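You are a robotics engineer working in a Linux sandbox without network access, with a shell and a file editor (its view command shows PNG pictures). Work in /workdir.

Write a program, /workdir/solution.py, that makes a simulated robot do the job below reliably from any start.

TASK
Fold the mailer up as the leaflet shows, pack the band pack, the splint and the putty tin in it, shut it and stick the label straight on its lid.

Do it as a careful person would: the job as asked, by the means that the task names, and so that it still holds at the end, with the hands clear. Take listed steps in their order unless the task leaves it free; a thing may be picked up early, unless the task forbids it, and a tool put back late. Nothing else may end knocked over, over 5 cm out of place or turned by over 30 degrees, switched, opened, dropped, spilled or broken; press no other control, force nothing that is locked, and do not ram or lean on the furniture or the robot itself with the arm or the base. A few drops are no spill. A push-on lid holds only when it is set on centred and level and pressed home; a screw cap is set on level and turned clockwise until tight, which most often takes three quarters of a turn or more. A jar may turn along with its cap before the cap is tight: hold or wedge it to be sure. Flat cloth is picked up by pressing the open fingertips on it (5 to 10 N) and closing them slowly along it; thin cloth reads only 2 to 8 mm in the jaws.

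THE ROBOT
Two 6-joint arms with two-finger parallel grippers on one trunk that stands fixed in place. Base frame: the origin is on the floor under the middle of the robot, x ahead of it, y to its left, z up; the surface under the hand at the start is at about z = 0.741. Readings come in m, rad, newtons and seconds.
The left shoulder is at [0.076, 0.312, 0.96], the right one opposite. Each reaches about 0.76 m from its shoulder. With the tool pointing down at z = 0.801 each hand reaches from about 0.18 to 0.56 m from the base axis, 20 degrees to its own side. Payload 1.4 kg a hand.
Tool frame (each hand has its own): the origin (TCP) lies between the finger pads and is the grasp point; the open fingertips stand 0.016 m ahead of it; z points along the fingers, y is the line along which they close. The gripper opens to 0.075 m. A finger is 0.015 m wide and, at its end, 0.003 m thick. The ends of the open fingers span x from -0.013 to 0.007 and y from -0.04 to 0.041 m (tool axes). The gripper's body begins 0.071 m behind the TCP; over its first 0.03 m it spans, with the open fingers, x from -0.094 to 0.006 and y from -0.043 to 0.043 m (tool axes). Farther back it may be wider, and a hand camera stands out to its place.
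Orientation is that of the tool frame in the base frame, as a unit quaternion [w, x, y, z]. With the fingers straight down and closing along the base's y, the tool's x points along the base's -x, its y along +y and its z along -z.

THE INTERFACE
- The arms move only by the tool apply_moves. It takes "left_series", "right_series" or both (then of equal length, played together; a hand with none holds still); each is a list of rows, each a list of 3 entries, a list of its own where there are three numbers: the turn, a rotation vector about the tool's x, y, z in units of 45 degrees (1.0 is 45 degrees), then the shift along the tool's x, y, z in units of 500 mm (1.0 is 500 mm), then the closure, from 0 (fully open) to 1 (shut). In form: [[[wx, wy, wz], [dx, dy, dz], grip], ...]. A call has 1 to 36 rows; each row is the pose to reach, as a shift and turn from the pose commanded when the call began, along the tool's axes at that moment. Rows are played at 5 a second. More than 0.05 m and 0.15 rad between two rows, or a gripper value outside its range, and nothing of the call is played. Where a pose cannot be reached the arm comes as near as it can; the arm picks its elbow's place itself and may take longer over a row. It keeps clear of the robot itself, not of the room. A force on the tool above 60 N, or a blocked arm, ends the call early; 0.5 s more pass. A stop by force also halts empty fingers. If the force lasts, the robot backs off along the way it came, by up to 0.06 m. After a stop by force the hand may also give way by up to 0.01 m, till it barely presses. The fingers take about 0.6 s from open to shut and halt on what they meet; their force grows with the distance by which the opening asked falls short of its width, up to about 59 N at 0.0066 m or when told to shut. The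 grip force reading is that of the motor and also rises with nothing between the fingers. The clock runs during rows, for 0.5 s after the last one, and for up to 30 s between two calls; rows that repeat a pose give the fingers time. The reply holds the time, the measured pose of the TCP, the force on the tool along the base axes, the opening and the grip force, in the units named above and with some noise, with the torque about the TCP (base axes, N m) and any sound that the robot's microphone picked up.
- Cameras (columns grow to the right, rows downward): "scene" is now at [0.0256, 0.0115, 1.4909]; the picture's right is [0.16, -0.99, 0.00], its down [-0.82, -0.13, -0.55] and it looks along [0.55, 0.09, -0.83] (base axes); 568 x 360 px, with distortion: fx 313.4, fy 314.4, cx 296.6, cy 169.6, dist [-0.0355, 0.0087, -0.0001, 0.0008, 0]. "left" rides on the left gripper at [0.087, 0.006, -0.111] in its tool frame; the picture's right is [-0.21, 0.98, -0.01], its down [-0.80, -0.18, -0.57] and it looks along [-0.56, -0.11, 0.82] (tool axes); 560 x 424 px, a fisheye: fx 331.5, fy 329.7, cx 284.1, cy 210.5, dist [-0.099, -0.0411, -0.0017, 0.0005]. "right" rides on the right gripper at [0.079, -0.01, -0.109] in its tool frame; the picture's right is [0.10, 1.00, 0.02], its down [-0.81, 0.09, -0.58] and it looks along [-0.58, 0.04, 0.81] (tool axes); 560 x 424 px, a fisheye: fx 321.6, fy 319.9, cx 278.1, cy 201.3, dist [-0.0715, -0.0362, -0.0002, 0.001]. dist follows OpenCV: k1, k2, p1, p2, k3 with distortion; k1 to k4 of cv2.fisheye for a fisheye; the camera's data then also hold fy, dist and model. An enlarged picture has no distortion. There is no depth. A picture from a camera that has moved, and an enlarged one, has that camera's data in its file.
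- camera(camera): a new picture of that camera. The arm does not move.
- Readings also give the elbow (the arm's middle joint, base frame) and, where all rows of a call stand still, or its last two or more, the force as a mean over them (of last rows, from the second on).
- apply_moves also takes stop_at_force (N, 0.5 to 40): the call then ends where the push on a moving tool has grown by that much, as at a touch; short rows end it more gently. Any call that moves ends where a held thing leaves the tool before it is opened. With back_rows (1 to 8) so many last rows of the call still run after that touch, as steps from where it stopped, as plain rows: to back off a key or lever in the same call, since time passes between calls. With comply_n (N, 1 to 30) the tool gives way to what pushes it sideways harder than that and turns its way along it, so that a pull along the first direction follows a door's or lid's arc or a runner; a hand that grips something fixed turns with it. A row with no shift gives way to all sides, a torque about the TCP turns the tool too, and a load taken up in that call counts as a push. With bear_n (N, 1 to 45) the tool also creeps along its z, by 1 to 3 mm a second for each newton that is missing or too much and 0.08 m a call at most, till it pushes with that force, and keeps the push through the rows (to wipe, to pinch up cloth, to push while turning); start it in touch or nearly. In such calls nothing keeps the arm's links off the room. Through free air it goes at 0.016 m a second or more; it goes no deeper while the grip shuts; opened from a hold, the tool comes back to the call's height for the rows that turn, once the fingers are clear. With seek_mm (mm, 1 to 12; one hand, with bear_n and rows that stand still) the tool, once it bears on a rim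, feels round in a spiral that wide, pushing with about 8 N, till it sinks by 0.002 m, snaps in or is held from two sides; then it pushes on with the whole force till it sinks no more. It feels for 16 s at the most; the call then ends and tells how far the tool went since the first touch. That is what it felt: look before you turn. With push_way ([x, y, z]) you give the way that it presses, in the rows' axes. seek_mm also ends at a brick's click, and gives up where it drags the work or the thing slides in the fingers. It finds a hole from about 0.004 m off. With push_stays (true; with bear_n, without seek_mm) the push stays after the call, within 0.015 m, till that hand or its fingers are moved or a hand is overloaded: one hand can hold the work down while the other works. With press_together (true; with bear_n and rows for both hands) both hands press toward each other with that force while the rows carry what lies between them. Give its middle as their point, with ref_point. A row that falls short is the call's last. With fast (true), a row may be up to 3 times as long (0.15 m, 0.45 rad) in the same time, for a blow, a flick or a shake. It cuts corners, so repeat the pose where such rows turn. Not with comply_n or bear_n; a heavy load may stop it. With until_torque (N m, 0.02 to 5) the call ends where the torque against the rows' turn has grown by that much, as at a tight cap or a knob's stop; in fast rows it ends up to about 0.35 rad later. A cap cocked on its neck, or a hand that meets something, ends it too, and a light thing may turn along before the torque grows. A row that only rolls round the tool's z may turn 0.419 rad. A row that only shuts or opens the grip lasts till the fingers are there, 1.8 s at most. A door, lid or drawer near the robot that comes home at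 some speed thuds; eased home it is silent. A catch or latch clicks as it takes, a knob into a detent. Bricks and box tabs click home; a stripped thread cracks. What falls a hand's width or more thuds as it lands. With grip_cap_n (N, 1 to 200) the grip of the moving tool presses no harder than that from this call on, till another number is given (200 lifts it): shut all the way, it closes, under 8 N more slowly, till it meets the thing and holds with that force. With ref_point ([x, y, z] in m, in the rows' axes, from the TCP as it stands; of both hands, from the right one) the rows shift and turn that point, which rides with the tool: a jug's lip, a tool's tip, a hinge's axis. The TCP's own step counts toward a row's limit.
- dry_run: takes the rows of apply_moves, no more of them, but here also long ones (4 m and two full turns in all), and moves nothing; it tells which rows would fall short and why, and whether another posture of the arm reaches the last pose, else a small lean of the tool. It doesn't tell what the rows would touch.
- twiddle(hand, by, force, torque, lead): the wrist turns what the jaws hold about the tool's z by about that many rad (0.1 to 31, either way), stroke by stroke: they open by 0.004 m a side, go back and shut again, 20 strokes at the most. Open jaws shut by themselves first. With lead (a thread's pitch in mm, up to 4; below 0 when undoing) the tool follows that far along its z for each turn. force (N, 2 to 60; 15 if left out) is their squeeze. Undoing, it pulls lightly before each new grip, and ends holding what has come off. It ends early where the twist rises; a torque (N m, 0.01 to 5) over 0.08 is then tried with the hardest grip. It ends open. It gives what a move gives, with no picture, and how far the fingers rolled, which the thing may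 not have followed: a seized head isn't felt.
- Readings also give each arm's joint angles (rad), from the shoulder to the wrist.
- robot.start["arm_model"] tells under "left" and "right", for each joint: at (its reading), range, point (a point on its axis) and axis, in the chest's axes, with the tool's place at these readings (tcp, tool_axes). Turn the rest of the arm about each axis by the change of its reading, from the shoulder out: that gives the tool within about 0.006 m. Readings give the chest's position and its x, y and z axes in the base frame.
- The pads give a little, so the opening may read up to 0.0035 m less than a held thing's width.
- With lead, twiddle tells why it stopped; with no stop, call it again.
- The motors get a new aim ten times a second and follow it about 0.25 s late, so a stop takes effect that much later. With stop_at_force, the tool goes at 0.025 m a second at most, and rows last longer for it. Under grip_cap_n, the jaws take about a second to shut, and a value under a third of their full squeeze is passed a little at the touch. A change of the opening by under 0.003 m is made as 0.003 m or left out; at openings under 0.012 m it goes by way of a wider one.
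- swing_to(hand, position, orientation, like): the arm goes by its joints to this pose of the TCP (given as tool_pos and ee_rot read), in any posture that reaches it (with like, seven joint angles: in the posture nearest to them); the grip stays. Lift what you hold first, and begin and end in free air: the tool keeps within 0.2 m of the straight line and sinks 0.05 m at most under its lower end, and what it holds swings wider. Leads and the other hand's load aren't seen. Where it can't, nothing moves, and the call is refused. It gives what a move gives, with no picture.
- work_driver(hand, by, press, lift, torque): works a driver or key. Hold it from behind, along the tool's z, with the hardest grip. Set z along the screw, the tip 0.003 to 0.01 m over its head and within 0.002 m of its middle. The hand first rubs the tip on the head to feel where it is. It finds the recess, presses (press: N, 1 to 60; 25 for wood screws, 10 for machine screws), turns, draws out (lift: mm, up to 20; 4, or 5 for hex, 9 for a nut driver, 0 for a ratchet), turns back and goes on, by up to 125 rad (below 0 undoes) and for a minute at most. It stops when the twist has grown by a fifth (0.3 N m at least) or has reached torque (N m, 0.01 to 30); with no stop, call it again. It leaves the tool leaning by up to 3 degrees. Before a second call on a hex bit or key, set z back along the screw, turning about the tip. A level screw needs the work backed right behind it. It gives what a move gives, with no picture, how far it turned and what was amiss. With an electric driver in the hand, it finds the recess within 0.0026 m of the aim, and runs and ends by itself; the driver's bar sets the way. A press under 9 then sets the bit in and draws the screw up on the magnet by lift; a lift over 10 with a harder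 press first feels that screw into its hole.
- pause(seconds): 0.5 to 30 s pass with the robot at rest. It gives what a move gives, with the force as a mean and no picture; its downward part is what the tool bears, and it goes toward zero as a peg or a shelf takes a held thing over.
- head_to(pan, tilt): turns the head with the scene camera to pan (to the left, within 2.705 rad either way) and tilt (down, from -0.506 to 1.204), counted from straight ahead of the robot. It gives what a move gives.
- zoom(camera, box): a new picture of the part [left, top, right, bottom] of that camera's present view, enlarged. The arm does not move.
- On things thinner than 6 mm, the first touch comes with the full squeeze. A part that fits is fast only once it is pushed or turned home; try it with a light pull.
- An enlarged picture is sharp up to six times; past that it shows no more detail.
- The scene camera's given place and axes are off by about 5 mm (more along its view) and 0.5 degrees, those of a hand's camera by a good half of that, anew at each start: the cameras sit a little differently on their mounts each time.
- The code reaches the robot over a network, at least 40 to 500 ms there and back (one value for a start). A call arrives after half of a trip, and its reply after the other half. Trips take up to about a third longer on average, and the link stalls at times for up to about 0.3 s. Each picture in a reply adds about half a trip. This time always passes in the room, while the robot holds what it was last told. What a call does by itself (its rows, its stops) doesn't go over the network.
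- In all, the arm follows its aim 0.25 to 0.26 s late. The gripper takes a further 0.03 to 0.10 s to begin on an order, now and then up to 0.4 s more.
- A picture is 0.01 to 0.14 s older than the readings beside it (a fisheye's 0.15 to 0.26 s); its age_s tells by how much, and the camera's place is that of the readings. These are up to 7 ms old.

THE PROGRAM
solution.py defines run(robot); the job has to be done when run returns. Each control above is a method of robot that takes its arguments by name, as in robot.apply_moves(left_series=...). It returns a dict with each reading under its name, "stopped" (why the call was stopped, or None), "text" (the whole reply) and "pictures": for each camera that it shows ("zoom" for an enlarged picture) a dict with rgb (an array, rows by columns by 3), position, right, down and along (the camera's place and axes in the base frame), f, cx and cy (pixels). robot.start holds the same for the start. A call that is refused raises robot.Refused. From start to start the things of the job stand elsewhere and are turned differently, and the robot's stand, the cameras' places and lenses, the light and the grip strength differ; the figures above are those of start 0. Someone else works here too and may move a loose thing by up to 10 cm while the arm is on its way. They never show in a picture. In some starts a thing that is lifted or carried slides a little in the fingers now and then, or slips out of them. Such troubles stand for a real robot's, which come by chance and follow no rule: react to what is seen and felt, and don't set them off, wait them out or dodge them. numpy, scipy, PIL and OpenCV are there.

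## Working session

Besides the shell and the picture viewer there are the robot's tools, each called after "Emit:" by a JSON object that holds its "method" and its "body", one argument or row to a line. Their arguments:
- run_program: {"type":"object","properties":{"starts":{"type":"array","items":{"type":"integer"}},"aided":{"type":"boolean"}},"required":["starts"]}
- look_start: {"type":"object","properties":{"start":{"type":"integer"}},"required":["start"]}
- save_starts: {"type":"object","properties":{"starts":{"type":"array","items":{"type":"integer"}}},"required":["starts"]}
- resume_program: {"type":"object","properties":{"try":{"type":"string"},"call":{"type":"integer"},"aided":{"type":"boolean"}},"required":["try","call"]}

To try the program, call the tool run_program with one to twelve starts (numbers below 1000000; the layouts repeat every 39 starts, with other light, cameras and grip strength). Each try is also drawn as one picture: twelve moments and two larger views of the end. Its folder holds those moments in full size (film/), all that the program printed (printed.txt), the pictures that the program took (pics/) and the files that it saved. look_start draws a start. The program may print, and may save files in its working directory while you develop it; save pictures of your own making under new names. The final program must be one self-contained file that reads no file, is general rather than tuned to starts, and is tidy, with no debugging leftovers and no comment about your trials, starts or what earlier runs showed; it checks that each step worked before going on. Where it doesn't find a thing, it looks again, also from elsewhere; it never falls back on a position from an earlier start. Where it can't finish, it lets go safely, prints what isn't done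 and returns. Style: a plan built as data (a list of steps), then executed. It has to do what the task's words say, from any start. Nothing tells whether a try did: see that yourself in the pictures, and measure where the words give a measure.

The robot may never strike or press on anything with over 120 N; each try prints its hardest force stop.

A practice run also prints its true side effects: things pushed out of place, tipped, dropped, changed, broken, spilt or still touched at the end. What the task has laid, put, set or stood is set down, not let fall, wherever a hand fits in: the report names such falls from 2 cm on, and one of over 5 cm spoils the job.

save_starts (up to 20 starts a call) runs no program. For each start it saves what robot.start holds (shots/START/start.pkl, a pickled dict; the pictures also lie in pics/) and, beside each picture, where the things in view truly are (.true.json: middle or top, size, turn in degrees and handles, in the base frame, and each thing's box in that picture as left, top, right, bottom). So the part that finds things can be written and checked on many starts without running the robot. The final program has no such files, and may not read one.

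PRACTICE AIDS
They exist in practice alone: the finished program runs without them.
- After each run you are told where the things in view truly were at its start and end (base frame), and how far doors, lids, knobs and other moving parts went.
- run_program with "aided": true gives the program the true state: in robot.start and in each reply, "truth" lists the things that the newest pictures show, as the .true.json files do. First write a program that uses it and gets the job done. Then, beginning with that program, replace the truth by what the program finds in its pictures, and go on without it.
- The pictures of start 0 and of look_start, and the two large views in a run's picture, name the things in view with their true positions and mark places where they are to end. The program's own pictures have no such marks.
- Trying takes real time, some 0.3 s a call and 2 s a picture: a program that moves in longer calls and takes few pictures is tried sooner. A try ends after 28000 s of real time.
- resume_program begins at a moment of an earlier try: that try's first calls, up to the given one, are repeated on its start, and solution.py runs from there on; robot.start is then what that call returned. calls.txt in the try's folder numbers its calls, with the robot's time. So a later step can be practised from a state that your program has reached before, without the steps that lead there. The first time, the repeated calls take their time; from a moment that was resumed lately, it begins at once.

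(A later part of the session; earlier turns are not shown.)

```bash
cd /workdir && cat src/fold.py
```

```text
# ---------------------------------------------------------------- strokes that fold

LEANS = (42, 30, 18, 8)
BACK_EARS = ("left back ear", "right back ear")


def side_of(panel):
    return SIDE[panel.split()[0]]


def ear_prising(ear, push):
    """Stops that raise a flat ear: a finger lands beside its edge, pushes on it and takes it up by friction."""
    out = side_of(ear) * EX
    hinge, crease, tilts = 100 * out + 87 * EY, np.cross(out, EZ), np.tile(np.arange(-42, 43, 7), 2)
    # The pad's lowest corner has to lead: else it is a ramp that rides over the card.
    turns = (rot(np.outer(np.sign(tilts), EZ) * -9 * DEG) @ rot(-crease * 12 * DEG) @ rot(np.outer(tilts, out) * DEG)
             @ np.repeat([axes(-EZ, crease), axes(-EZ, -crease)], len(tilts) // 2, 0))

    def stop(angle, reach, push=0.0, up=0.0, height=0.0, speed=0.08):
        return touch(hinge + rot(crease * angle * DEG) @ out * reach + EZ * height, EZ, lambda _: (tilts / 40) ** 2,
                     out, turns, closure=0, force=up * EZ - push * rot(crease * 0.7 * angle * DEG) @ out,
                     without=(ear,), speed=speed, grasps=np.arange(len(turns)))

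    return ([stop(0, 65, height=18), stop(0, 65), stop(0, 65, 0, -4), stop(0, 58, 7, -4, speed=0.035),
             stop(0, 58, push, -2, speed=0.04), stop(0, 58, push, 0, speed=0.02)]
            + [stop(angle, 58, push, min(1.5, angle / 8), speed=0.01 + angle / 2000) for angle in range(8, 41, 8)]
            + [stop(32, 59, speed=0.15), stop(25, 75)])


def by_handle(hand, handle, angles, opening=0, along=20):
    """A stop that pinches a raised ear, or the standing front wall so far from its middle (mm), or is about to.

    Fingers that are open wide can come at an ear more steeply than it stands.
    """
    if handle == "front":
        spot, ways = (SIDE[hand] * along, -98), 90 + SIDE[hand] * np.arange(-10, 61, 10)
        bends = np.clip((88, 82), min(88, angles[handle]), angles[handle] + 14)
    else:
        spot, ways = (side_of(handle) * 134, 88), 90 + side_of(handle) * np.arange(50, 131, 10)
        bends = np.clip((57, 69) if opening > 44 else (45, 57, 69), 42, max(42, angles[handle] + opening / 2 - 8) if opening else 90)
    return astride(handle, *spot, angles, bends, ways, closure=closure_for(opening), speed=0.05)


def tipping(hand, handle, crease, angles):
    """Stops that take the mailer by a handle and bend a crease whose far side stays on the table."""
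    lying, last = ("floor", 15) if crease == PANELS[handle][0] else (crease, 2)
    return pinching([by_handle(hand, handle, {**angles, crease: angle, "lying": lying}, 0 if angle else 44, 40)
                     for angle in (0, 10, 20, 30, *np.linspace(40 if handle == "front" else 46, last, 6))])


def crease_push(panel, angles, radius, length=200):
    """About the force that holds a panel at its angle, at a distance (mm) from a crease of some length."""
    return folded(angles)[panel][:3, 2] * (0.45 + 0.006 * angles[panel]) * length / radius


def eased(stops):
    """The same stops backwards, with the push fading out."""
    return [replace(stop, force=np.array(stop.force) * share)
            for stop, share in zip(stops[::-1], np.linspace(0.7, 0, len(stops)))]


def back_lifting(ear, angles):
    """Stops that lift one end of the mailer by its ear, bend that flat again and turn the back wall up by it."""
    s, far, now = side_of(ear), OTHER[ear.split()[0]], angles["back"]

    def stop(tilt, angle, *bends):
        then = {**angles, **side_angles(far, 0, tilt), "back": angle, "lying": f"{far} inner"}
        return astride(ear, s * 134, 90, then, bends, 90 + s * np.arange(75, 101, 5), closure=closure_for(0 if tilt else 44))

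    return pinching([stop(*station) for station in (
        (0, now, 42), (10, now, 25, 35), (22, now, 0, 10), (33, now, -14), (42, now, -26), (36, 25, -5, 5), (30, 50, 0, 8),
        (30, 75, 0, 8), (30, 102, 0, 8), (25, 78, 0, 8), (16, 58, 5), (8, 48, 9))])


def back_pressing(hand, now, over):
    """Stops that bend the standing back wall far over with shut fingers, so that it springs back upright."""
    def stop(angle, off=0):
        angles = {"back": angle, "lid": min(2, 1.9 * (155 - angle))}  # the lid comes to lie on the front wall
        x, y = np.interp(angle, (55, 100), (80, 25)), np.interp(angle, (45, 90, 135), (185, 150, 134))
        return behind("lid", SIDE[hand] * x, y, angles, near(2, (-SIDE[hand], 0, -1), 75), off, speed=0.05,
                      force=crease_push("back", angles, y - 62) * np.clip((angle - now) / 50, 0, 1),
                      without=(f"{hand} wing",) if angle < 80 else ())

    way = [stop(now, 25)] + [stop(angle) for angle in np.linspace(now, over, 6)]
    return way + eased([stop(92, 28)] + [stop(angle) for angle in np.linspace(92, over, 5)[:-1]])


def leaning(out, lean, skews=(-12, 0, 12)):
    """Orientations whose fingers close across a crease and lean outward from it, with their costs."""
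    crease, tilts = np.cross(out, EZ), np.tile(np.arange(-56, 57, 8), 2)
    turns = (rot(-crease * lean * DEG) @ rot(np.outer(tilts, out) * DEG)
             @ np.repeat([axes(-EZ, crease), axes(-EZ, -crease)], len(tilts) // 2, 0))
    return (np.vstack([rot(EZ * skew * DEG) @ turns for skew in skews]),
            np.concatenate([(tilts / 45) ** 2 + abs(skew) / 30 for skew in skews]))


def rearing(panel, edge, out, way, back, lean, length, depth):
    """Stops that put a leaning finger under the raised edge of a panel and take it through a list of creases.

    back: the creases on the way back, as the card follows the finger. length: of the crease; depth: of the finger, in mm.
    """
    crease, (turns, costs) = np.cross(out, EZ), leaning(out, lean)
    costs += ((42 - lean) / 45) ** 2

    def stop(angles, off=0.0, high=0.0):
        place, slope = folded(angles)[panel], sum(angles.values())
        point = apply(place, np.array([*edge, 0]) * MM) / MM - depth * rot(crease * max(slope, 90 - lean) * DEG) @ out
        point = np.maximum(point, (-np.inf, -np.inf, 1)) + off * out + high * EZ
        rise = min(90 - slope, lean + 12) * DEG
        size = (0.45 + 0.006 * max(angles.values())) * length / np.interp(slope + lean, (70, 90), (40, 46))
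        size *= np.clip((slope - sum(way[0].values())) / 20, 0, 1) / math.sin(slope * DEG + rise)
        return touch(point, EZ if slope < 40 else -place[:3, 2], lambda _: costs, out, turns, angles=angles,
                     force=size * (EZ * math.sin(rise) - out * math.cos(rise)), without=tuple(angles), speed=0.05,
                     closure=closure_for(np.interp(slope, (60, 120), (75, 23 + depth))))

    clear = depth * math.sin(lean * DEG)
    return ([stop(way[0], clear + 14, 22), stop(way[0], clear + 8)] + [stop(angles) for angles in way]
            + eased([stop(back[-1], 20, 5)] + [stop(angles) for angles in back[::-1]]))


def front_turning(x, now, over, lean):
    way, back = np.linspace(now, over, 9), np.linspace(over, 0.62 * (over - 8), 5)[1:]
    return rearing("front", (x, -124.5), -EY, *([{"front": a} for a in part] for part in (way, back)), lean, 200, 17)


def ear_turning(ear, angles, over):
    """Stops that swing an ear far into the box with shut fingers."""
    hand, wall, _ = ear.split()
    now = angles[ear]

    def stop(angle, off=0):
        then = {**angles, ear: angle}
        y = np.interp(angle, (0, 70, 130), (73, 79, 71)) * (1 if wall == "back" else -1)
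        return behind(ear, SIDE[hand] * 146, y, then, near(2, (-SIDE[hand], 0.2, -1.2), 60),
                      off, force=crease_push(ear, then, 46, 57) * np.clip((angle - now) / 50, 0, 1), speed=0.05)

    way = [stop(now, 16)] + [stop(angle) for angle in np.linspace(now, over, 7)]
    return way + eased([stop(75, 20)] + [stop(angle) for angle in np.linspace(75, over, 5)[:-1]])


def ear_pressing(ear, angles):
    """Stops that set shut fingertips across an ear's top edge and draw it down to the floor: its wall stands upright."""
    hand, wall, _ = ear.split()
    turns = TURNS[(np.abs(TURNS[:, 0, 0]) > 0.75) & (np.abs(TURNS[:, 2, 0]) < 0.2) & (TURNS[:, 2, 2] < -0.5)]

    def stop(angle, high=0.0, press=0.0):
        place = folded({**angles, wall: angle})[ear]
        point = apply(place, np.array([SIDE[hand] * 125, 120 if wall == "back" else -120, 1.5]) * MM) / MM
        return touch(point + high * EZ, EZ, both(near(2, -EZ, 70), near(0, EX, 45, True)), None, turns, angles={wall: angle}, force=-press * EZ,
                     without=(ear,), speed=0.04, grasps=np.arange(len(turns)))

    now = angles[wall]
    return [stop(now, 22), stop(now, 0, 2), stop(now, 0, 6), stop(92, 0, 8), stop(88, 3), stop(86, 25)]


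def side_panels(hand):
    return tuple(f"{hand} {name}" for name in ("outer", "top", "inner", "front ear", "back ear"))


def side_angles(hand, outer, rolled):
    """The creases of a side wall whose inner part is rolled so far."""
    top = np.interp(rolled, (0, 55, 100, 150, 180), (0, 38, 70, 85, 85))
    return dict(zip(side_panels(hand), (outer, top, rolled - top)))


def side_rolling(hand, y, angles):
    """Stops that roll the inner wall over with one finger, while the other bears up the outer wall."""
    s, outer, inner = SIDE[hand], f"{hand} outer", f"{hand} inner"
    now = np.minimum([angles[outer], rolled(angles, hand)], (84, 135))

    def stop(raised, rolled, off=0):
        then = {**side_angles(hand, raised, rolled), "back": 93}
        places = folded(then)
        high, radius = np.interp(rolled, (100, 150), (48, 26)), np.interp(raised + rolled, (110, 190, 240), (36, 48, 46))
        point = apply(places[inner], np.array([s * (173.1 + radius), y, -off]) * MM) / MM
        span = point - apply(places[outer], np.array([s * (103.2 + high), y, 0]) * MM) / MM
        turns, costs = leaning(s * EX, min(50, math.atan2(span[2], -s * span[0]) / DEG), (0,))
        share = np.clip((raised - now[0]) / (88 - now[0]), 0, 1)
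        return touch(point, -places[inner][:3, 2], lambda _: costs, -s * EX, turns, angles=then, speed=0.04,
                     closure=closure_for(min(66, np.linalg.norm(span) + off)), without=side_panels(hand),
                     force=-share * np.array([s * np.interp(rolled, (100, 150), (1.2, 2.6)), 0,
                                              np.interp(raised + rolled, (110, 180), (0, 3.2))]))

    upright = 88, np.clip(now[1], 100, 140)
    way = [*np.linspace(now, upright, 4), *np.linspace(upright, (89, 150), 4)[1:]]
    return [stop(*now, 20)] + [stop(*pair) for pair in way]


def side_seating(hand, *stations):
    """Stops with the jaws astride the rolled wall, so far down that the palm can press on its ridge."""
    s, turns = SIDE[hand], axes((0.04 * SIDE[hand], 0.71, -0.7), (0.03 * SIDE[hand], -1, -1))[None]
    return [touch((s * x, y, z), -s * EX, None, -s * EX, turns, angles={**side_angles(hand, 90, 180), "back": 92}, speed=0.05,
                  closure=closure_for(opening), without=side_panels(hand) + ("tuck",), force=(s * push, 0.15 * press, -press),
                  at=PALM if press > 5 else TIP) for x, y, z, opening, push, press in stations]


def side_raising(hand, angles, lean):
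    outer, roll = angles[f"{hand} outer"], rolled(angles, hand)
    way = [(outer, roll), *np.linspace((outer + 10, roll + 10), (86, roll + 25), 5), (88, 70)]
    back = np.linspace((88, 60), (46, 36), 4)
    return rearing(f"{hand} inner", (SIDE[hand] * 233.7, 0), SIDE[hand] * EX,
                   *([side_angles(hand, *pair) for pair in part] for part in (way, back)), lean, 75, 28)


# ---------------------------------------------------------------- steps that fold

def bend_over(bench, stroke, dwell=8):
    """Plays a stroke, staying a while before its last five stops, so that the crease takes the bend."""
    bench.play(stroke[:-5])
    bench.settle(stroke[:-5])
    bench.rig.wait(dwell)
    bench.play(stroke[-5:])
    bench.angles.update(stroke.stops[-1].angles)


def handle_of(bench):
    return "front" if bench.angles["front"] > 45 else max(BACK_EARS, key=bench.angles.get)


def begin_at_ear(bench, ears, stops_for):
    """Pins the back wall down and begins the best stroke that either hand can make at one of these ears."""
    found = []
    for ear, hand in product(ears, HANDS):
        beside = apply(bench.mailer, np.array([side_of(ear) * 172, 87, 0]) * MM)
        spots = [(-side_of(ear) * x, 90) for x in (40, 60, 80)]
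        if bench.inland(beside) > 0.01 and distances(*bench.things.values())[cells(beside)] > 0.03:
            with contextlib.suppress(Trouble):
                stroke = bench.plan(hand, *stops_for(ear))
                bench.pinning(spots, stroke, press=25)
                found.append((stroke.cost + (hand not in ear), spots, stroke))
    if not found:
        raise Trouble("no hand can get at an ear")
    _, spots, stroke = min(found, key=lambda entry: entry[0])
    bench.hold(spots, stroke, press=25)
    return bench.begin(stroke)


def prise_ear(bench, attempt):
    stroke = begin_at_ear(bench, BACK_EARS, lambda ear: [ear_prising(ear, 7 + attempt % 3)])
    bench.angles[stroke.stops[0].without[0]] = 18
    bench.play(stroke[:-2])
    bench.rig.wait(2)
    bench.play(stroke[-2:])


def raise_ear(bench, attempt):
    ear = max(BACK_EARS, key=bench.angles.get)
    way, back = ([{ear: angle} for angle in np.linspace(*part)] for part in ((bench.angles[ear], 72, 5), (66, 40, 4)))
    choices = [rearing(ear, (side_of(ear) * 157, 87), side_of(ear) * EX, way, back, lean, 57, 17) for lean in LEANS]
    bend_over(bench, begin_at_ear(bench, [ear], lambda _: choices), 3)


def crease_wall(bench, attempt, wall, spots):
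    """Gives a flat wall its first bend by the mailer's handle, so that a finger can get under it."""
    handle = handle_of(bench)
    hand = OTHER[wall.split()[0]] if handle == "front" else handle.split()[0]
    stroke = bench.plan(hand, tipping(hand, handle, wall, bench.angles))
    bench.hold([(-SIDE[hand] * x, y) for x, y in spots], stroke, press=20)
    with bench.pinch(stroke) as rest:
        bench.angles[wall] = 12
        bench.play(rest[:-5])
        bench.rig.wait(4)
        bench.play(rest[-5:])


def raise_front(bench, attempt, over):
    stroke = bench.plan("left", *(front_turning(-32, bench.angles["front"], over + 5 * bool(attempt), lean) for lean in LEANS))
    bench.hold([(x, 25) for x in (20, 40, 60, 120)], stroke, press=27)
    bend_over(bench, bench.begin(stroke))


def lift_back(bench, attempt):
    ear = max(BACK_EARS, key=bench.angles.get)
    hand = ear.split()[0]
    stroke = bench.plan(hand, back_lifting(ear, bench.angles))
    bench.hold([(-SIDE[hand] * x, y) for x, y in ((198, -15), (210, -30))], stroke)
    with bench.pinch(stroke) as rest:
        bench.angles.update({ear: 1, "back": 48, **side_angles(OTHER[hand], 1, 10)})
        for part in (rest[:4], rest[4:8]):
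            bench.play(part)
            bench.rig.wait(5)
        bench.play(rest[8:])


def raise_back(bench, attempt):
    stroke = bench.plan("left", back_pressing("left", bench.angles["back"], 161 + 5 * bool(attempt)))
    bench.hold([(135, -15), (150, -15)], stroke, press=27)
    bend_over(bench, bench.begin(stroke))


def fold_ear(bench, attempt, ear):
    hand = ear.split()[0]
    stroke = bench.plan(hand, ear_turning(ear, bench.angles, 142))
    bench.hold([(-SIDE[hand] * x, 0) for x in (30, 55, 75)], stroke, press=14)
    bend_over(bench, bench.begin(stroke), 5)


def raise_side(bench, attempt, hand):
    stroke = bench.plan(hand, *(side_raising(hand, bench.angles, lean) for lean in LEANS))
    bench.hold([(-SIDE[hand] * x, 0) for x in (25, 45)], stroke, press=18)
    bend_over(bench, bench.begin(stroke), 5)


def stand_walls(bench):
    """Draws sagging front and back walls upright by their ears, which else stand too high for the side walls."""
    sagging = [wall for wall in ("front", "back") if bench.angles[wall] < 84.5 and "left side" not in bench.achieved]
    for wall in sagging:
        stroke = bench.plan("right", ear_pressing(f"right {wall} ear", bench.angles))
        bench.play(bench.begin(stroke)[:-2])
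        bench.rig.wait(3)
        bench.play(stroke[-2:])
        bench.angles[wall] = 86
    if sagging:
        bench.step_back()
        find_mailer(bench)


def seat_side(bench, hand):
    """Nips the rolled wall flat, keeps it so with a light grip and presses on its ridge ever harder, till its tabs click."""
    rig = bench.rig
    for presses in ((1, 10, 16, 20, 24, 28), (1, 18, 26, 32, 38)):
        for press, stop in zip(presses, side_seating(hand, *((100, 23, 17, 0, 0, press) for press in presses))):
            bench.play(Stroke(hand, [stop], bench.mailer @ stop.poses))
            for _ in range(5 if press == 1 else 0):
                for cap, seconds in ((200, 2), (5, 0.5)):
                    rig.grip(hand, 1, grip_cap_n=cap)
                    rig.wait(seconds)
                if bench.arms[hand].opening < 10 * MM:
                    break
            if "click" in rig.heard or bench.arms[hand].opening > 13 * MM:
                return


def clamp_front(bench, stroke):
    """Holds the tray down by its front wall, for the other hand's stroke."""
    hand, angles = OTHER[stroke.hand], bench.angles
    grasps = [astride("front", SIDE[hand] * x, -96, angles, [angles["front"]], 90 + SIDE[hand] * np.arange(0, 51, 10))
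              for x in (0, 20, 40, 55, 68)]
    bench.clamp(hand, bench.holding_pose(hand, either(pinching(grasps)), [stroke], 18), 18)


def lock_side(bench, attempt, hand):
    stand_walls(bench)
    way_in = side_seating(hand, (89, 21, 20, 31, -1, 4), (95, 22, 18, 19, 1, 1), (100, 23, 18, 0, 2, 1))
    way_out = side_seating(hand, (100, 23, 19, 9, 0, 0), (95, 23, 19, 18, 1, 0), (82, 20, 30, 44, 0, 0), (78, 12, 100, 70, 0, 0))
    stroke = bench.plan(hand, side_rolling(hand, 16, bench.angles) + way_in + way_out)
    if f"{OTHER[hand]} side" in bench.achieved:
        clamp_front(bench, stroke)
    else:
        bench.hold([(-SIDE[hand] * x, y) for x in (25, 45, 10) for y in (0, 25)], stroke, press=18)
    bench.rig.heard = ""
    try:
        bench.play(bench.begin(stroke)[:-len(way_out)])
        with contextlib.suppress(Trouble):
            seat_side(bench, hand)
        bench.play(stroke[-len(way_out):])
        bench.rig.grip(hand, stroke.stops[-1].closure, grip_cap_n=200)
    finally:
        bench.seen.update(side_angles(hand, 52, 105))
        bench.angles.update(side_angles(hand, 90, 178))
        if "click" in bench.rig.heard:
            bench.achieved.add(f"{hand} side")
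```

```bash
cd /workdir && cat src/motion.py
```

```text
# ---------------------------------------------------------------- keeping clear

FULL_OPENING = 75 * MM
DRAWN_BACK = pose(None, -0.055 * EZ)


def arm_balls(hand, q):
    """Balls that cover an arm from its upper arm to its wrist: centres and radii."""
    _, points, lines = forward(hand, q)
    shoulder, elbow, knuckle, wrist = (points[..., j, :] for j in (1, 2, 3, 4))
    crook = elbow + 0.055 * unit(np.cross(knuckle - elbow, lines[..., 2, :]))
    centres = [wrist - 0.01 * lines[..., 4, :], wrist - 0.07 * lines[..., 4, :], knuckle]
    centres += [knuckle + (crook - knuckle) * s for s in (0.25, 0.5, 0.75, 1)] + [elbow, (shoulder + 2 * elbow) / 3]
    return np.stack(centres, -2), np.array([44, 46, 54, 40, 40, 45, 50, 58, 52]) * MM


def gripper_balls(T, closure):
    half = (1 - closure) * FULL_OPENING / 2 / MM
    balls = [(-44, 0, -115, 40), (86, 0, -122, 20), (50, 0, -122, 12), (15, 0, -122, 12)]
    for s in (-1, 1):
        balls += [(x, s * max(20, half + 10), -70, 33) for x in (-15, -72)]
        balls += [(-20, s * half, -32, 28), (-3, s * half, 2, 14)]
    balls = np.array(balls) * MM
    return apply(T, balls[:, :3]), balls[:, 3]


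def whole_arm(hand, T, closure):
    """Balls for an arm and its gripper at one or more poses, in one list."""
    T = np.reshape(T, (-1, 4, 4))
    (a, ra), (b, rb) = arm_balls(hand, solve_arm(hand, T)[0]), gripper_balls(T, closure)
    return np.concatenate([a, b], 1).reshape(-1, 3), np.tile(np.concatenate([ra, rb]), len(T))


def from_gripper(x, y, z, closure):
    """Roughly how far points in the tool's frame are from the gripper, all in mm."""
    half = (1 - closure) * FULL_OPENING / 2 / MM
    out, ahead, wide = np.abs(y) - half, z - 16, np.abs(x + 44) - 51
    finger = np.maximum.reduce([-out, out - 27, 0.94 * (out - 2.5) + 0.35 * ahead, wide, ahead, -66 - z,
                                0.79 * ahead - 0.61 * (x + 7)])
    plate = np.maximum.reduce([wide, np.abs(y) - 43, np.abs(z + 76) - 14])
    motor = np.maximum(np.sqrt((x + 47) ** 2 + y ** 2) - 34, np.abs(z + 120) - 35)
    camera = np.sqrt((x - np.clip(x, -20, 86)) ** 2 + y ** 2 + (z + 122) ** 2) - np.clip(x / 4, 8, 20)
    return np.minimum.reduce([finger, plate, motor, camera]), np.sqrt(x ** 2 + out ** 2 + ahead ** 2)


def nearest(centres, radii, points, reach=0.0):
    """For each set of balls, its least distance from points (or from balls with the radii in reach)."""
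    flat, points = centres.reshape(-1, 3).astype(np.float32), points.astype(np.float32)
    squares = (flat ** 2).sum(1)[:, None] - 2 * flat @ points.T + (points ** 2).sum(1)
    least = (np.sqrt(np.maximum(squares, 0)) - np.float32(reach)).min(1)
    return (least.reshape(centres.shape[:2]) - radii).min(1)


class Room:
    """What one arm has to keep clear of: the table, points of things, the other arm and the robot's trunk."""

    def __init__(self, arm, table, points, other):
        self.arm, self.hand, self.load, self.table, self.points, self.other = arm, arm.hand, arm.load, table, points, other

    def from_other_arm(self, T, closure):
        (arm, arm_radii), (tool, tool_radii) = arm_balls(self.hand, solve_arm(self.hand, T)[0]), gripper_balls(T, closure)
        return nearest(np.concatenate([arm, tool], 1), np.concatenate([arm_radii, tool_radii]), *self.other)

    def from_robot(self, T, closure):
        """The least gap to the other arm and the trunk. The robot guards its trunk by the poses that it reads."""
        q = self.arm.read_joints(T)
        parts = np.concatenate([apply(forward(self.hand, q)[0], np.array([(-44, 0, -85), (86, 0, -122)]) * MM),
                                arm_balls(self.hand, q)[0][:, [0, 2, 3, 4]]], 1)
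        trunk = np.maximum(parts[..., 0] - (0.225, 0.182, 0.185, 0.205, 0.2, 0.195), parts[..., 2] - 0.96).min(1)
        return np.minimum(self.from_other_arm(T, closure), trunk) - self.arm.wariness

    def clearance(self, T, closure, touching=False):
        """The least gap at each pose. A touching tool is forgiven what is close to its fingertips."""
        arm, arm_radii = arm_balls(self.hand, solve_arm(self.hand, T)[0])
        half = (1 - closure) * FULL_OPENING / 2 / MM
        corners = [(x, s * y, z) for x in (7, -95) for s in (-1, 1) for y, z in ((half + 27, -50), (43, -66))]
        corners += [(104, 0, -118), (90, 0, -104)] + ([] if touching else [(0, -half, 17), (0, half, 17)])
        gaps = np.minimum(apply(T, np.array(corners) * MM)[..., 2].min(1), (arm[..., 2] - arm_radii).min(1))
        gaps -= self.table + CARD
        gaps = np.minimum(gaps, self.from_robot(T, closure))
        left = np.flatnonzero(gaps > -0.02) if len(self.points) else []
        for first in range(0, len(left), 100):
            some = left[first:first + 100]
            back = inverse(T[some]).astype(np.float32) / np.float32(MM)
            x, y, z = np.moveaxis(back[:, :3, :3] @ self.points.T.astype(np.float32) + back[:, :3, 3:], 1, 0)
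            away, from_tips = from_gripper(x, y, z, closure)
            if touching:
                away += np.maximum(0, 16 - 0.3 * from_tips)
            gaps[some] = np.minimum.reduce([gaps[some], away.min(1) * MM,
                                            nearest(arm[some, :6], arm_radii[:6], self.points)])
        if self.load and len(self.points) and not touching:
            gaps = np.minimum(gaps, nearest(T[:, None, :3, 3], self.load, self.points))
        return gaps

    def route(self, start, goal, closure, random):
        """Joint vectors of a free way between two poses."""
        ends = np.array([start, goal])
        end_joints, end_gaps = solve_arm(self.hand, ends)[0], self.clearance(ends, closure)
        weights = np.array([0.4, 0.4, 0.3, 0.2, 0.2, 0.12])

        def free(a, b, margin):
            q = np.linspace(a, b, 3 + int(np.linalg.norm((b - a) * weights) / 0.012))
            off_ends = np.linalg.norm((q[:, None] - end_joints) * weights, axis=2)
            wanted = np.minimum(margin, (end_gaps - 0.002 + 0.08 * off_ends).min(1))
            return np.all(self.clearance(forward(self.hand, q)[0], closure) >= wanted)

        if free(*end_joints, 0.015):
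            return end_joints
        for count, spread, margin in ((60, 0.05, 0.015), (200, 0.09, 0.015), (300, 0.04, 0.008), (400, 0.1, 0.004)):
            shares = np.clip(random.uniform(-0.5, 1.5, (count, 1)), 0, 1)
            T = forward(self.hand, end_joints[0] + shares * (end_joints[1] - end_joints[0]))[0]
            T[:, :3, 3] += (random.normal(0, 0.5, (count, 3)) + random.uniform(0, 2.5, (count, 1)) * EZ
                            - random.uniform(0, 1.5, (count, 1)) * T[:, :3, 2]) * spread
            T[:, :3, :3] = T[:, :3, :3] @ rot(random.normal(0, 2 * spread, (count, 3)))
            q, room = solve_arm(self.hand, T)
            nodes = np.vstack([end_joints, q[(room > 0.05) & (self.clearance(T, closure) > margin)]])
            lengths = np.linalg.norm((nodes[:, None] - nodes) * weights, axis=2) + 0.01
            lengths[0, 1] = lengths[1, 0] = 0
            tried = set()
            for _ in range(150):
                before = dijkstra(lengths, indices=1, return_predecessors=True)[1]
                if before[0] < 0:
                    break
                way = [0]
                while way[-1] != 1:
                    way.append(before[way[-1]])
                for a, b in zip(way, way[1:]):
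                    if (a, b) not in tried and not free(nodes[a], nodes[b], margin):
                        lengths[a, b] = lengths[b, a] = 0
                        for node in {a, b} - {0, 1}:
                            lengths[node] *= 1.15
                            lengths[:, node] *= 1.15
                        break
                    tried.add((a, b))
                else:
                    return nodes[way]
        raise Trouble(f"the {self.hand} hand has no free way")


def _turns():
    """Tool orientations spread over all that point down or sideways."""
    turns = []
    for tilt, count in ((0, 1), (12, 8), (24, 12), (35, 16), (45, 24), (54, 24), (66, 24), (78, 24), (90, 24)):
        for lean in np.arange(count) * 2 * math.pi / count:
            tip_over = rot(tilt * DEG * np.array([math.cos(lean), math.sin(lean), 0]))
            turns += [tip_over @ rot(EZ * heading * DEG) @ axes(-EZ, EX) for heading in range(0, 360, 15)]
    return np.array(turns)


TURNS = _turns()


@dataclass
class Stop:
    """A station of a stroke: the tool poses that would do there, in the work's frame, and what each costs."""

    poses: np.ndarray
    costs: np.ndarray
    angles: dict = field(default_factory=dict)  # the mailer's creases by then
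    force: tuple = (0, 0, 0)  # to push with
    at: tuple = TIP  # the point of the tool that pushes
    without: tuple = ()  # what may be brushed
    closure: float = 1.0
    speed: float = 0.07  # of the way to it
    grasps: np.ndarray = None  # for each pose, the number of its grasp: that stays the same from stop to stop
    draws_back: bool = False  # whether the open fingers have to come or go along their own line here
    swing: float = 42  # how far the tool may turn on the way to it


def closure_for(opening):
    return 1 - opening * MM / FULL_OPENING


def touch(point, normal=None, like=None, finger=None, turns=TURNS, **more):
    """A stop with the fingertips at a point (mm), lying on a surface with this normal.

    like gives each orientation a cost. Of open fingers, the one that lies toward finger is meant.
    """
    costs = like(turns) if like else np.zeros(len(turns))
    turns, costs = turns[np.isfinite(costs)], costs[np.isfinite(costs)]
    place, thickness = np.asarray(point) * MM - turns @ TIP, 2.5 * MM
    if finger is not None:
        thickness /= 2
        half = (1 - more["closure"]) * FULL_OPENING / 2 + thickness
        place -= turns[:, :, 1] * (half * np.sign(turns[:, :, 1] @ finger))[:, None]
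    if normal is not None:
        place += np.outer(np.abs(normal @ turns) @ [8 * MM, thickness, 0], normal)
    return Stop(pose(turns, place), costs, **more)


def either(stops, dislike=1.0):
    """One stop with the poses of several; the earlier ones are liked better."""
    return replace(stops[0], grasps=None, poses=np.vstack([stop.poses for stop in stops]),
                   costs=np.concatenate([stop.costs + dislike * k for k, stop in enumerate(stops)]))


def pinching(stops):
    return [replace(stop, draws_back=k in (0, len(stops) - 1)) for k, stop in enumerate(stops)]


def near(axis, way, degrees, both_ways=False):
    """A liking for orientations with a tool axis (0, 1, 2) along a way, or either way; none beyond so many degrees."""
    def cost(turns):
        cosine = turns[:, :, axis] @ unit(way)
        off = np.arccos(np.clip(np.abs(cosine) if both_ways else cosine, -1, 1)) / (degrees * DEG)
        return np.where(off < 1, off ** 2, np.inf)
    return cost


def both(*likings):
    return lambda turns: sum(liking(turns) for liking in likings)


def plan_stroke(frame, stops, rooms):
    """A pose for each stop, such that the arm stays in reach, keeps clear and turns little; with their cost."""
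    trail, total, last, last_grasps = [], None, None, None
    for stop, room in zip(stops, rooms):
        T = frame @ stop.poses
        q, reach = solve_arm(room.hand, T)
        cost = stop.costs + 0.1 * q[:, 4] ** 4 + 6 * np.minimum(0, SIDE[room.hand] * T[:, 1, 2]) ** 2
        if np.any(stop.force):
            pushed = pushing(room.hand, T, frame[:3, :3] @ stop.force, stop.at)
            reach = np.minimum(reach, solve_arm(room.hand, pushed)[1])
            cost += (gap(T, pushed)[0] / 0.12) ** 2
        cost += np.where(reach > 0.04, (np.maximum(0, 0.3 - reach) / 0.2) ** 2, np.inf)
        kept = np.flatnonzero(np.isfinite(cost))
        before = np.zeros(len(kept), int)
        if last is not None and len(kept):
            cosine = (T[kept, :3, :3].reshape(-1, 9) @ last.reshape(-1, 9).T - 1) / 2
            ways = np.where(cosine > math.cos(stop.swing * DEG), 8 * (1 - cosine) * (42 / stop.swing) ** 2 + total, np.inf)
            if stop.grasps is not None and last_grasps is not None:
                ways[stop.grasps[kept, None] != last_grasps] = np.inf
            cost[kept] += ways.min(1)
            before, kept = ways.argmin(1)[np.isfinite(cost[kept])], kept[np.isfinite(cost[kept])]
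        gaps = room.clearance(T[kept], stop.closure, touching=True) if len(kept) else np.zeros(0)
        if stop.draws_back and len(kept):
            gaps = np.minimum(gaps, room.clearance(T[kept] @ DRAWN_BACK, closure_for(44), touching=True))
        if np.any(stop.force) and len(kept):
            gaps = np.minimum(gaps, room.from_robot(pushed[kept], stop.closure))
        cost = cost[kept] + (np.maximum(0, 0.014 - gaps) / 0.006) ** 2
        best = [k for k in np.argsort(cost)[:500] if gaps[k] > 0]
        if not best:
            lack = "no room" if len(kept) else "no reach"
            raise Trouble(f"the {room.hand} hand has {lack} at stop {len(trail)} of its stroke")
        total, chosen = cost[best], kept[best]
        last, last_grasps = T[chosen, :3, :3], None if stop.grasps is None else stop.grasps[chosen]
        trail.append((T[chosen], before[best]))
    poses, k = [], 0
    for T, before in reversed(trail):
        poses.append(T[k])
        k = before[k]
    return np.array(poses[::-1]), float(total[0])


# ---------------------------------------------------------------- moving

class Arm:
    """One arm: what it was told, what it reads, and how its true pose differs from the read one."""

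    # wrist zeros, turn and shift of the base, sag of four joints, play of two, turn and shift of the camera
    USUAL = np.array([0] * 9 + [0.0005, 0.0002, 0.0005, 0.0003, 0.0025, 0.0015] + [0] * 6, float)
    SPREAD = np.array([0.04] * 3 + [0.011] * 3 + [0.009] * 3 + [0.0003, 0.0003, 0.002, 0.001, 0.0015, 0.001]
                      + [0.005] * 3 + [0.003] * 3)

    def __init__(self, hand, start):
        self.hand = hand
        self.errors = self.USUAL
        self.load = 0.0  # radius of what it carries
        self.wariness = 0.0  # a wider berth for the robot itself, after it has balked
        self.update(start)
        self.closure = float(np.clip(1 - self.opening / FULL_OPENING, 0, 1))
        self.told = self.sent = self.read
        self.trend = np.zeros(6)
        self.mount = inverse(self.read) @ View(start["pictures"][hand]).given

    def update(self, reply):
        self.read = read_pose(reply, self.hand)
        self.opening = reply[self.hand + "_opening"]
        self.force = np.array(reply[self.hand + "_contact_force"])

    def send(self, read):
        """The pose to send for a wanted reading: each joint is led by as much as its friction holds it back."""
        before, q = solve_arm(self.hand, np.array([self.told, read]))[0]
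        self.trend = np.clip(self.trend + (q - before) / 0.004, -1, 1)
        led = forward(self.hand, q + JOINT_LAG * self.trend)[0]
        self.told, self.sent = read, blend(self.sent, led, 1 / max(1, *np.divide(gap(self.sent, led), (0.049, 0.147))))
        return self.sent

    @staticmethod
    def _bend(torques, errors):
        bend = np.zeros_like(torques)
        bend[..., 3:] += errors[:3]
        bend[..., 1:5] += errors[9:13] * torques[..., 1:5]
        bend[..., 3:5] += errors[13:15] * np.tanh(torques[..., 3:5] / 0.1)
        return bend

    def _base(self, errors):
        return pose(None, errors[6:9]) @ about(ARM_BASE[self.hand], errors[3:6])

    def true_at(self, q, torques, errors):
        return self._base(errors) @ forward(self.hand, q + self._bend(torques, errors))[0]

    def to_true(self, read):
        q = solve_arm(self.hand, read)[0]
        return self.true_at(q, gravity_torques(self.hand, q), self.errors)

    def read_joints(self, true):
        q = solve_arm(self.hand, inverse(self._base(self.errors)) @ true)[0]
        return np.clip(q - self._bend(gravity_torques(self.hand, q), self.errors), JOINT_LOW + 0.02, JOINT_HIGH - 0.02)

    def to_read(self, true):
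        return forward(self.hand, self.read_joints(true))[0]

    def camera_mount(self, errors=None):
        errors = self.errors if errors is None else errors
        return self.mount @ pose(rot(errors[15:18]), errors[18:21])

    @property
    def at(self):
        return self.to_true(self.read)

    @property
    def aim(self):
        return self.to_true(self.told)


class Rig:
    """The robot, moved by true poses of its tools."""

    def __init__(self, robot):
        self.robot = robot
        self.arms = {hand: Arm(hand, robot.start) for hand in HANDS}
        self.reply = robot.start
        self.heard = ""

    def note(self, reply):
        self.reply = reply
        self.heard += reply["text"]
        for arm in self.arms.values():
            arm.update(reply)
        return reply

    def wait(self, seconds=0.5):
        self.note(self.robot.pause(seconds=seconds))

    def come_to_rest(self, hand):
        """After a stop, makes the commanded pose known again: it becomes the one that is read."""
        arm, read = self.arms[hand], self.arms[hand].read
        with contextlib.suppress(self.robot.Refused):
            self.note(self.robot.swing_to(hand=hand, position=read[:3, 3].tolist(), orientation=quaternion(read),
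                                          like=reading_from_joints(hand, solve_arm(hand, read)[0])))
        arm.told = arm.sent = read

    def move(self, paths, speed=0.1, **options):
        """Plays paths of equal length together: {hand: [pose or (pose, closure), ...]}."""
        return self.play(self.rows_along({hand: [(self.arms[hand].to_read(goal[0]), goal[1]) if isinstance(goal, tuple)
                                                 else (self.arms[hand].to_read(goal), None) for goal in path]
                                          for hand, path in paths.items()}, speed), **options)

    def rows_along(self, paths, speed):
        rows = {hand: [] for hand in paths}
        last = {hand: (self.arms[hand].told, self.arms[hand].closure) for hand in paths}
        for goals, pace in zip(zip(*paths.values()), np.broadcast_to(speed, len(next(iter(paths.values()))))):
            goals = {hand: (T, last[hand][1] if closure is None else closure) for hand, (T, closure) in zip(paths, goals)}
            gaps = np.array([gap(last[hand][0], goals[hand][0]) for hand in paths])
            count = max(1, math.ceil(5 * np.max(gaps / [pace, 0.5]) - 0.05))
            shares = np.arange(1, count + 1) / count
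            for hand in paths:
                (A, a), (B, b) = last[hand], goals[hand]
                rows[hand] += zip(blend(A, B, shares), a + (b - a) * shares)
            last = goals
        return rows

    def follow(self, hand, joints, closure):
        """Goes through joint vectors as briskly as rows allow; the fingers move half way."""
        q = np.vstack([np.linspace(a, b, 200) for a, b in zip(joints, joints[1:])])
        T = forward(hand, q)[0]
        shifts, turns = gap(T[:-1], T[1:])
        rows = np.cumsum(np.maximum(shifts / 0.033, turns / 0.105))
        count = max(1, math.ceil(rows[-1]))
        chosen = np.searchsorted(rows, rows[-1] * np.arange(1, count + 1) / count - 1e-9) + 1
        closures = [self.arms[hand].closure] * (count // 2) + [closure] * count
        return self.play({hand: list(zip(self.arms[hand].to_read(T[chosen]), closures))})

    def play(self, rows, slips=4, **options):
        """Plays rows of read poses and closures; tells whether all were played to the full.

        Card that only brushes both fingers stops the robot like a lost thing: so many such slips are passed over.
        """
        total = len(next(iter(rows.values())))
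        size = math.ceil(total / math.ceil(total / 36))
        for first in range(0, total, size):
            series, before = {}, {hand: dict(vars(self.arms[hand])) for hand in rows}
            for hand, steps in rows.items():
                arm, steps = self.arms[hand], steps[first:first + size]
                moves = inverse(arm.sent) @ np.array([arm.send(T) for T, _ in steps])
                series[hand + "_series"] = [[(rotvec(T[:3, :3]) / (45 * DEG)).tolist(), (T[:3, 3] / 0.5).tolist(),
                                             float(np.clip(closure, 0, 1))] for T, (_, closure) in zip(moves, steps)]
                arm.closure = steps[-1][1]
            try:
                reply = self.note(self.robot.apply_moves(**series, **options))
            except self.robot.Refused as refusal:
                for hand in rows:
                    vars(self.arms[hand]).update(before[hand])
                raise Trouble(f"a move was refused: {refusal}") from refusal
            if not reply["stopped"] and "out of reach" not in reply["text"]:
                continue
            for arm in self.arms.values():
                arm.wariness += 0.008 * bool(re.search("would meet|near the", reply["text"]) and arm.wariness < 0.02)
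            wanted = {hand: [(arm.told, arm.closure)] for hand, arm in self.arms.items()}
            slipped = re.search(r"row (\d+).*left the tool", reply["text"])
            for hand in HANDS if slipped else rows:
                if reply["stopped"] or f"{hand} hand out of reach" in reply["text"]:
                    self.come_to_rest(hand)
            if not (slipped and slips):
                return False
            rest = {hand: steps[min(first + int(slipped[1]), total) - 1:] for hand, steps in rows.items()}
            wanted.update({hand: steps[:1] for hand, steps in rest.items()})
            return self.play(self.rows_along(wanted, 0.16), slips - 1) and self.play(rest, slips - 1, **options)
        return True

    def grip(self, hand, closure, **options):
        return self.play({hand: [(self.arms[hand].told, closure)] * 2}, **options)

    def release(self, hand, closure):
        """Opens the fingers and only then lifts the cap on their force, as they are slow to begin."""
        self.grip(hand, closure)
        self.grip(hand, closure, grip_cap_n=200)
```

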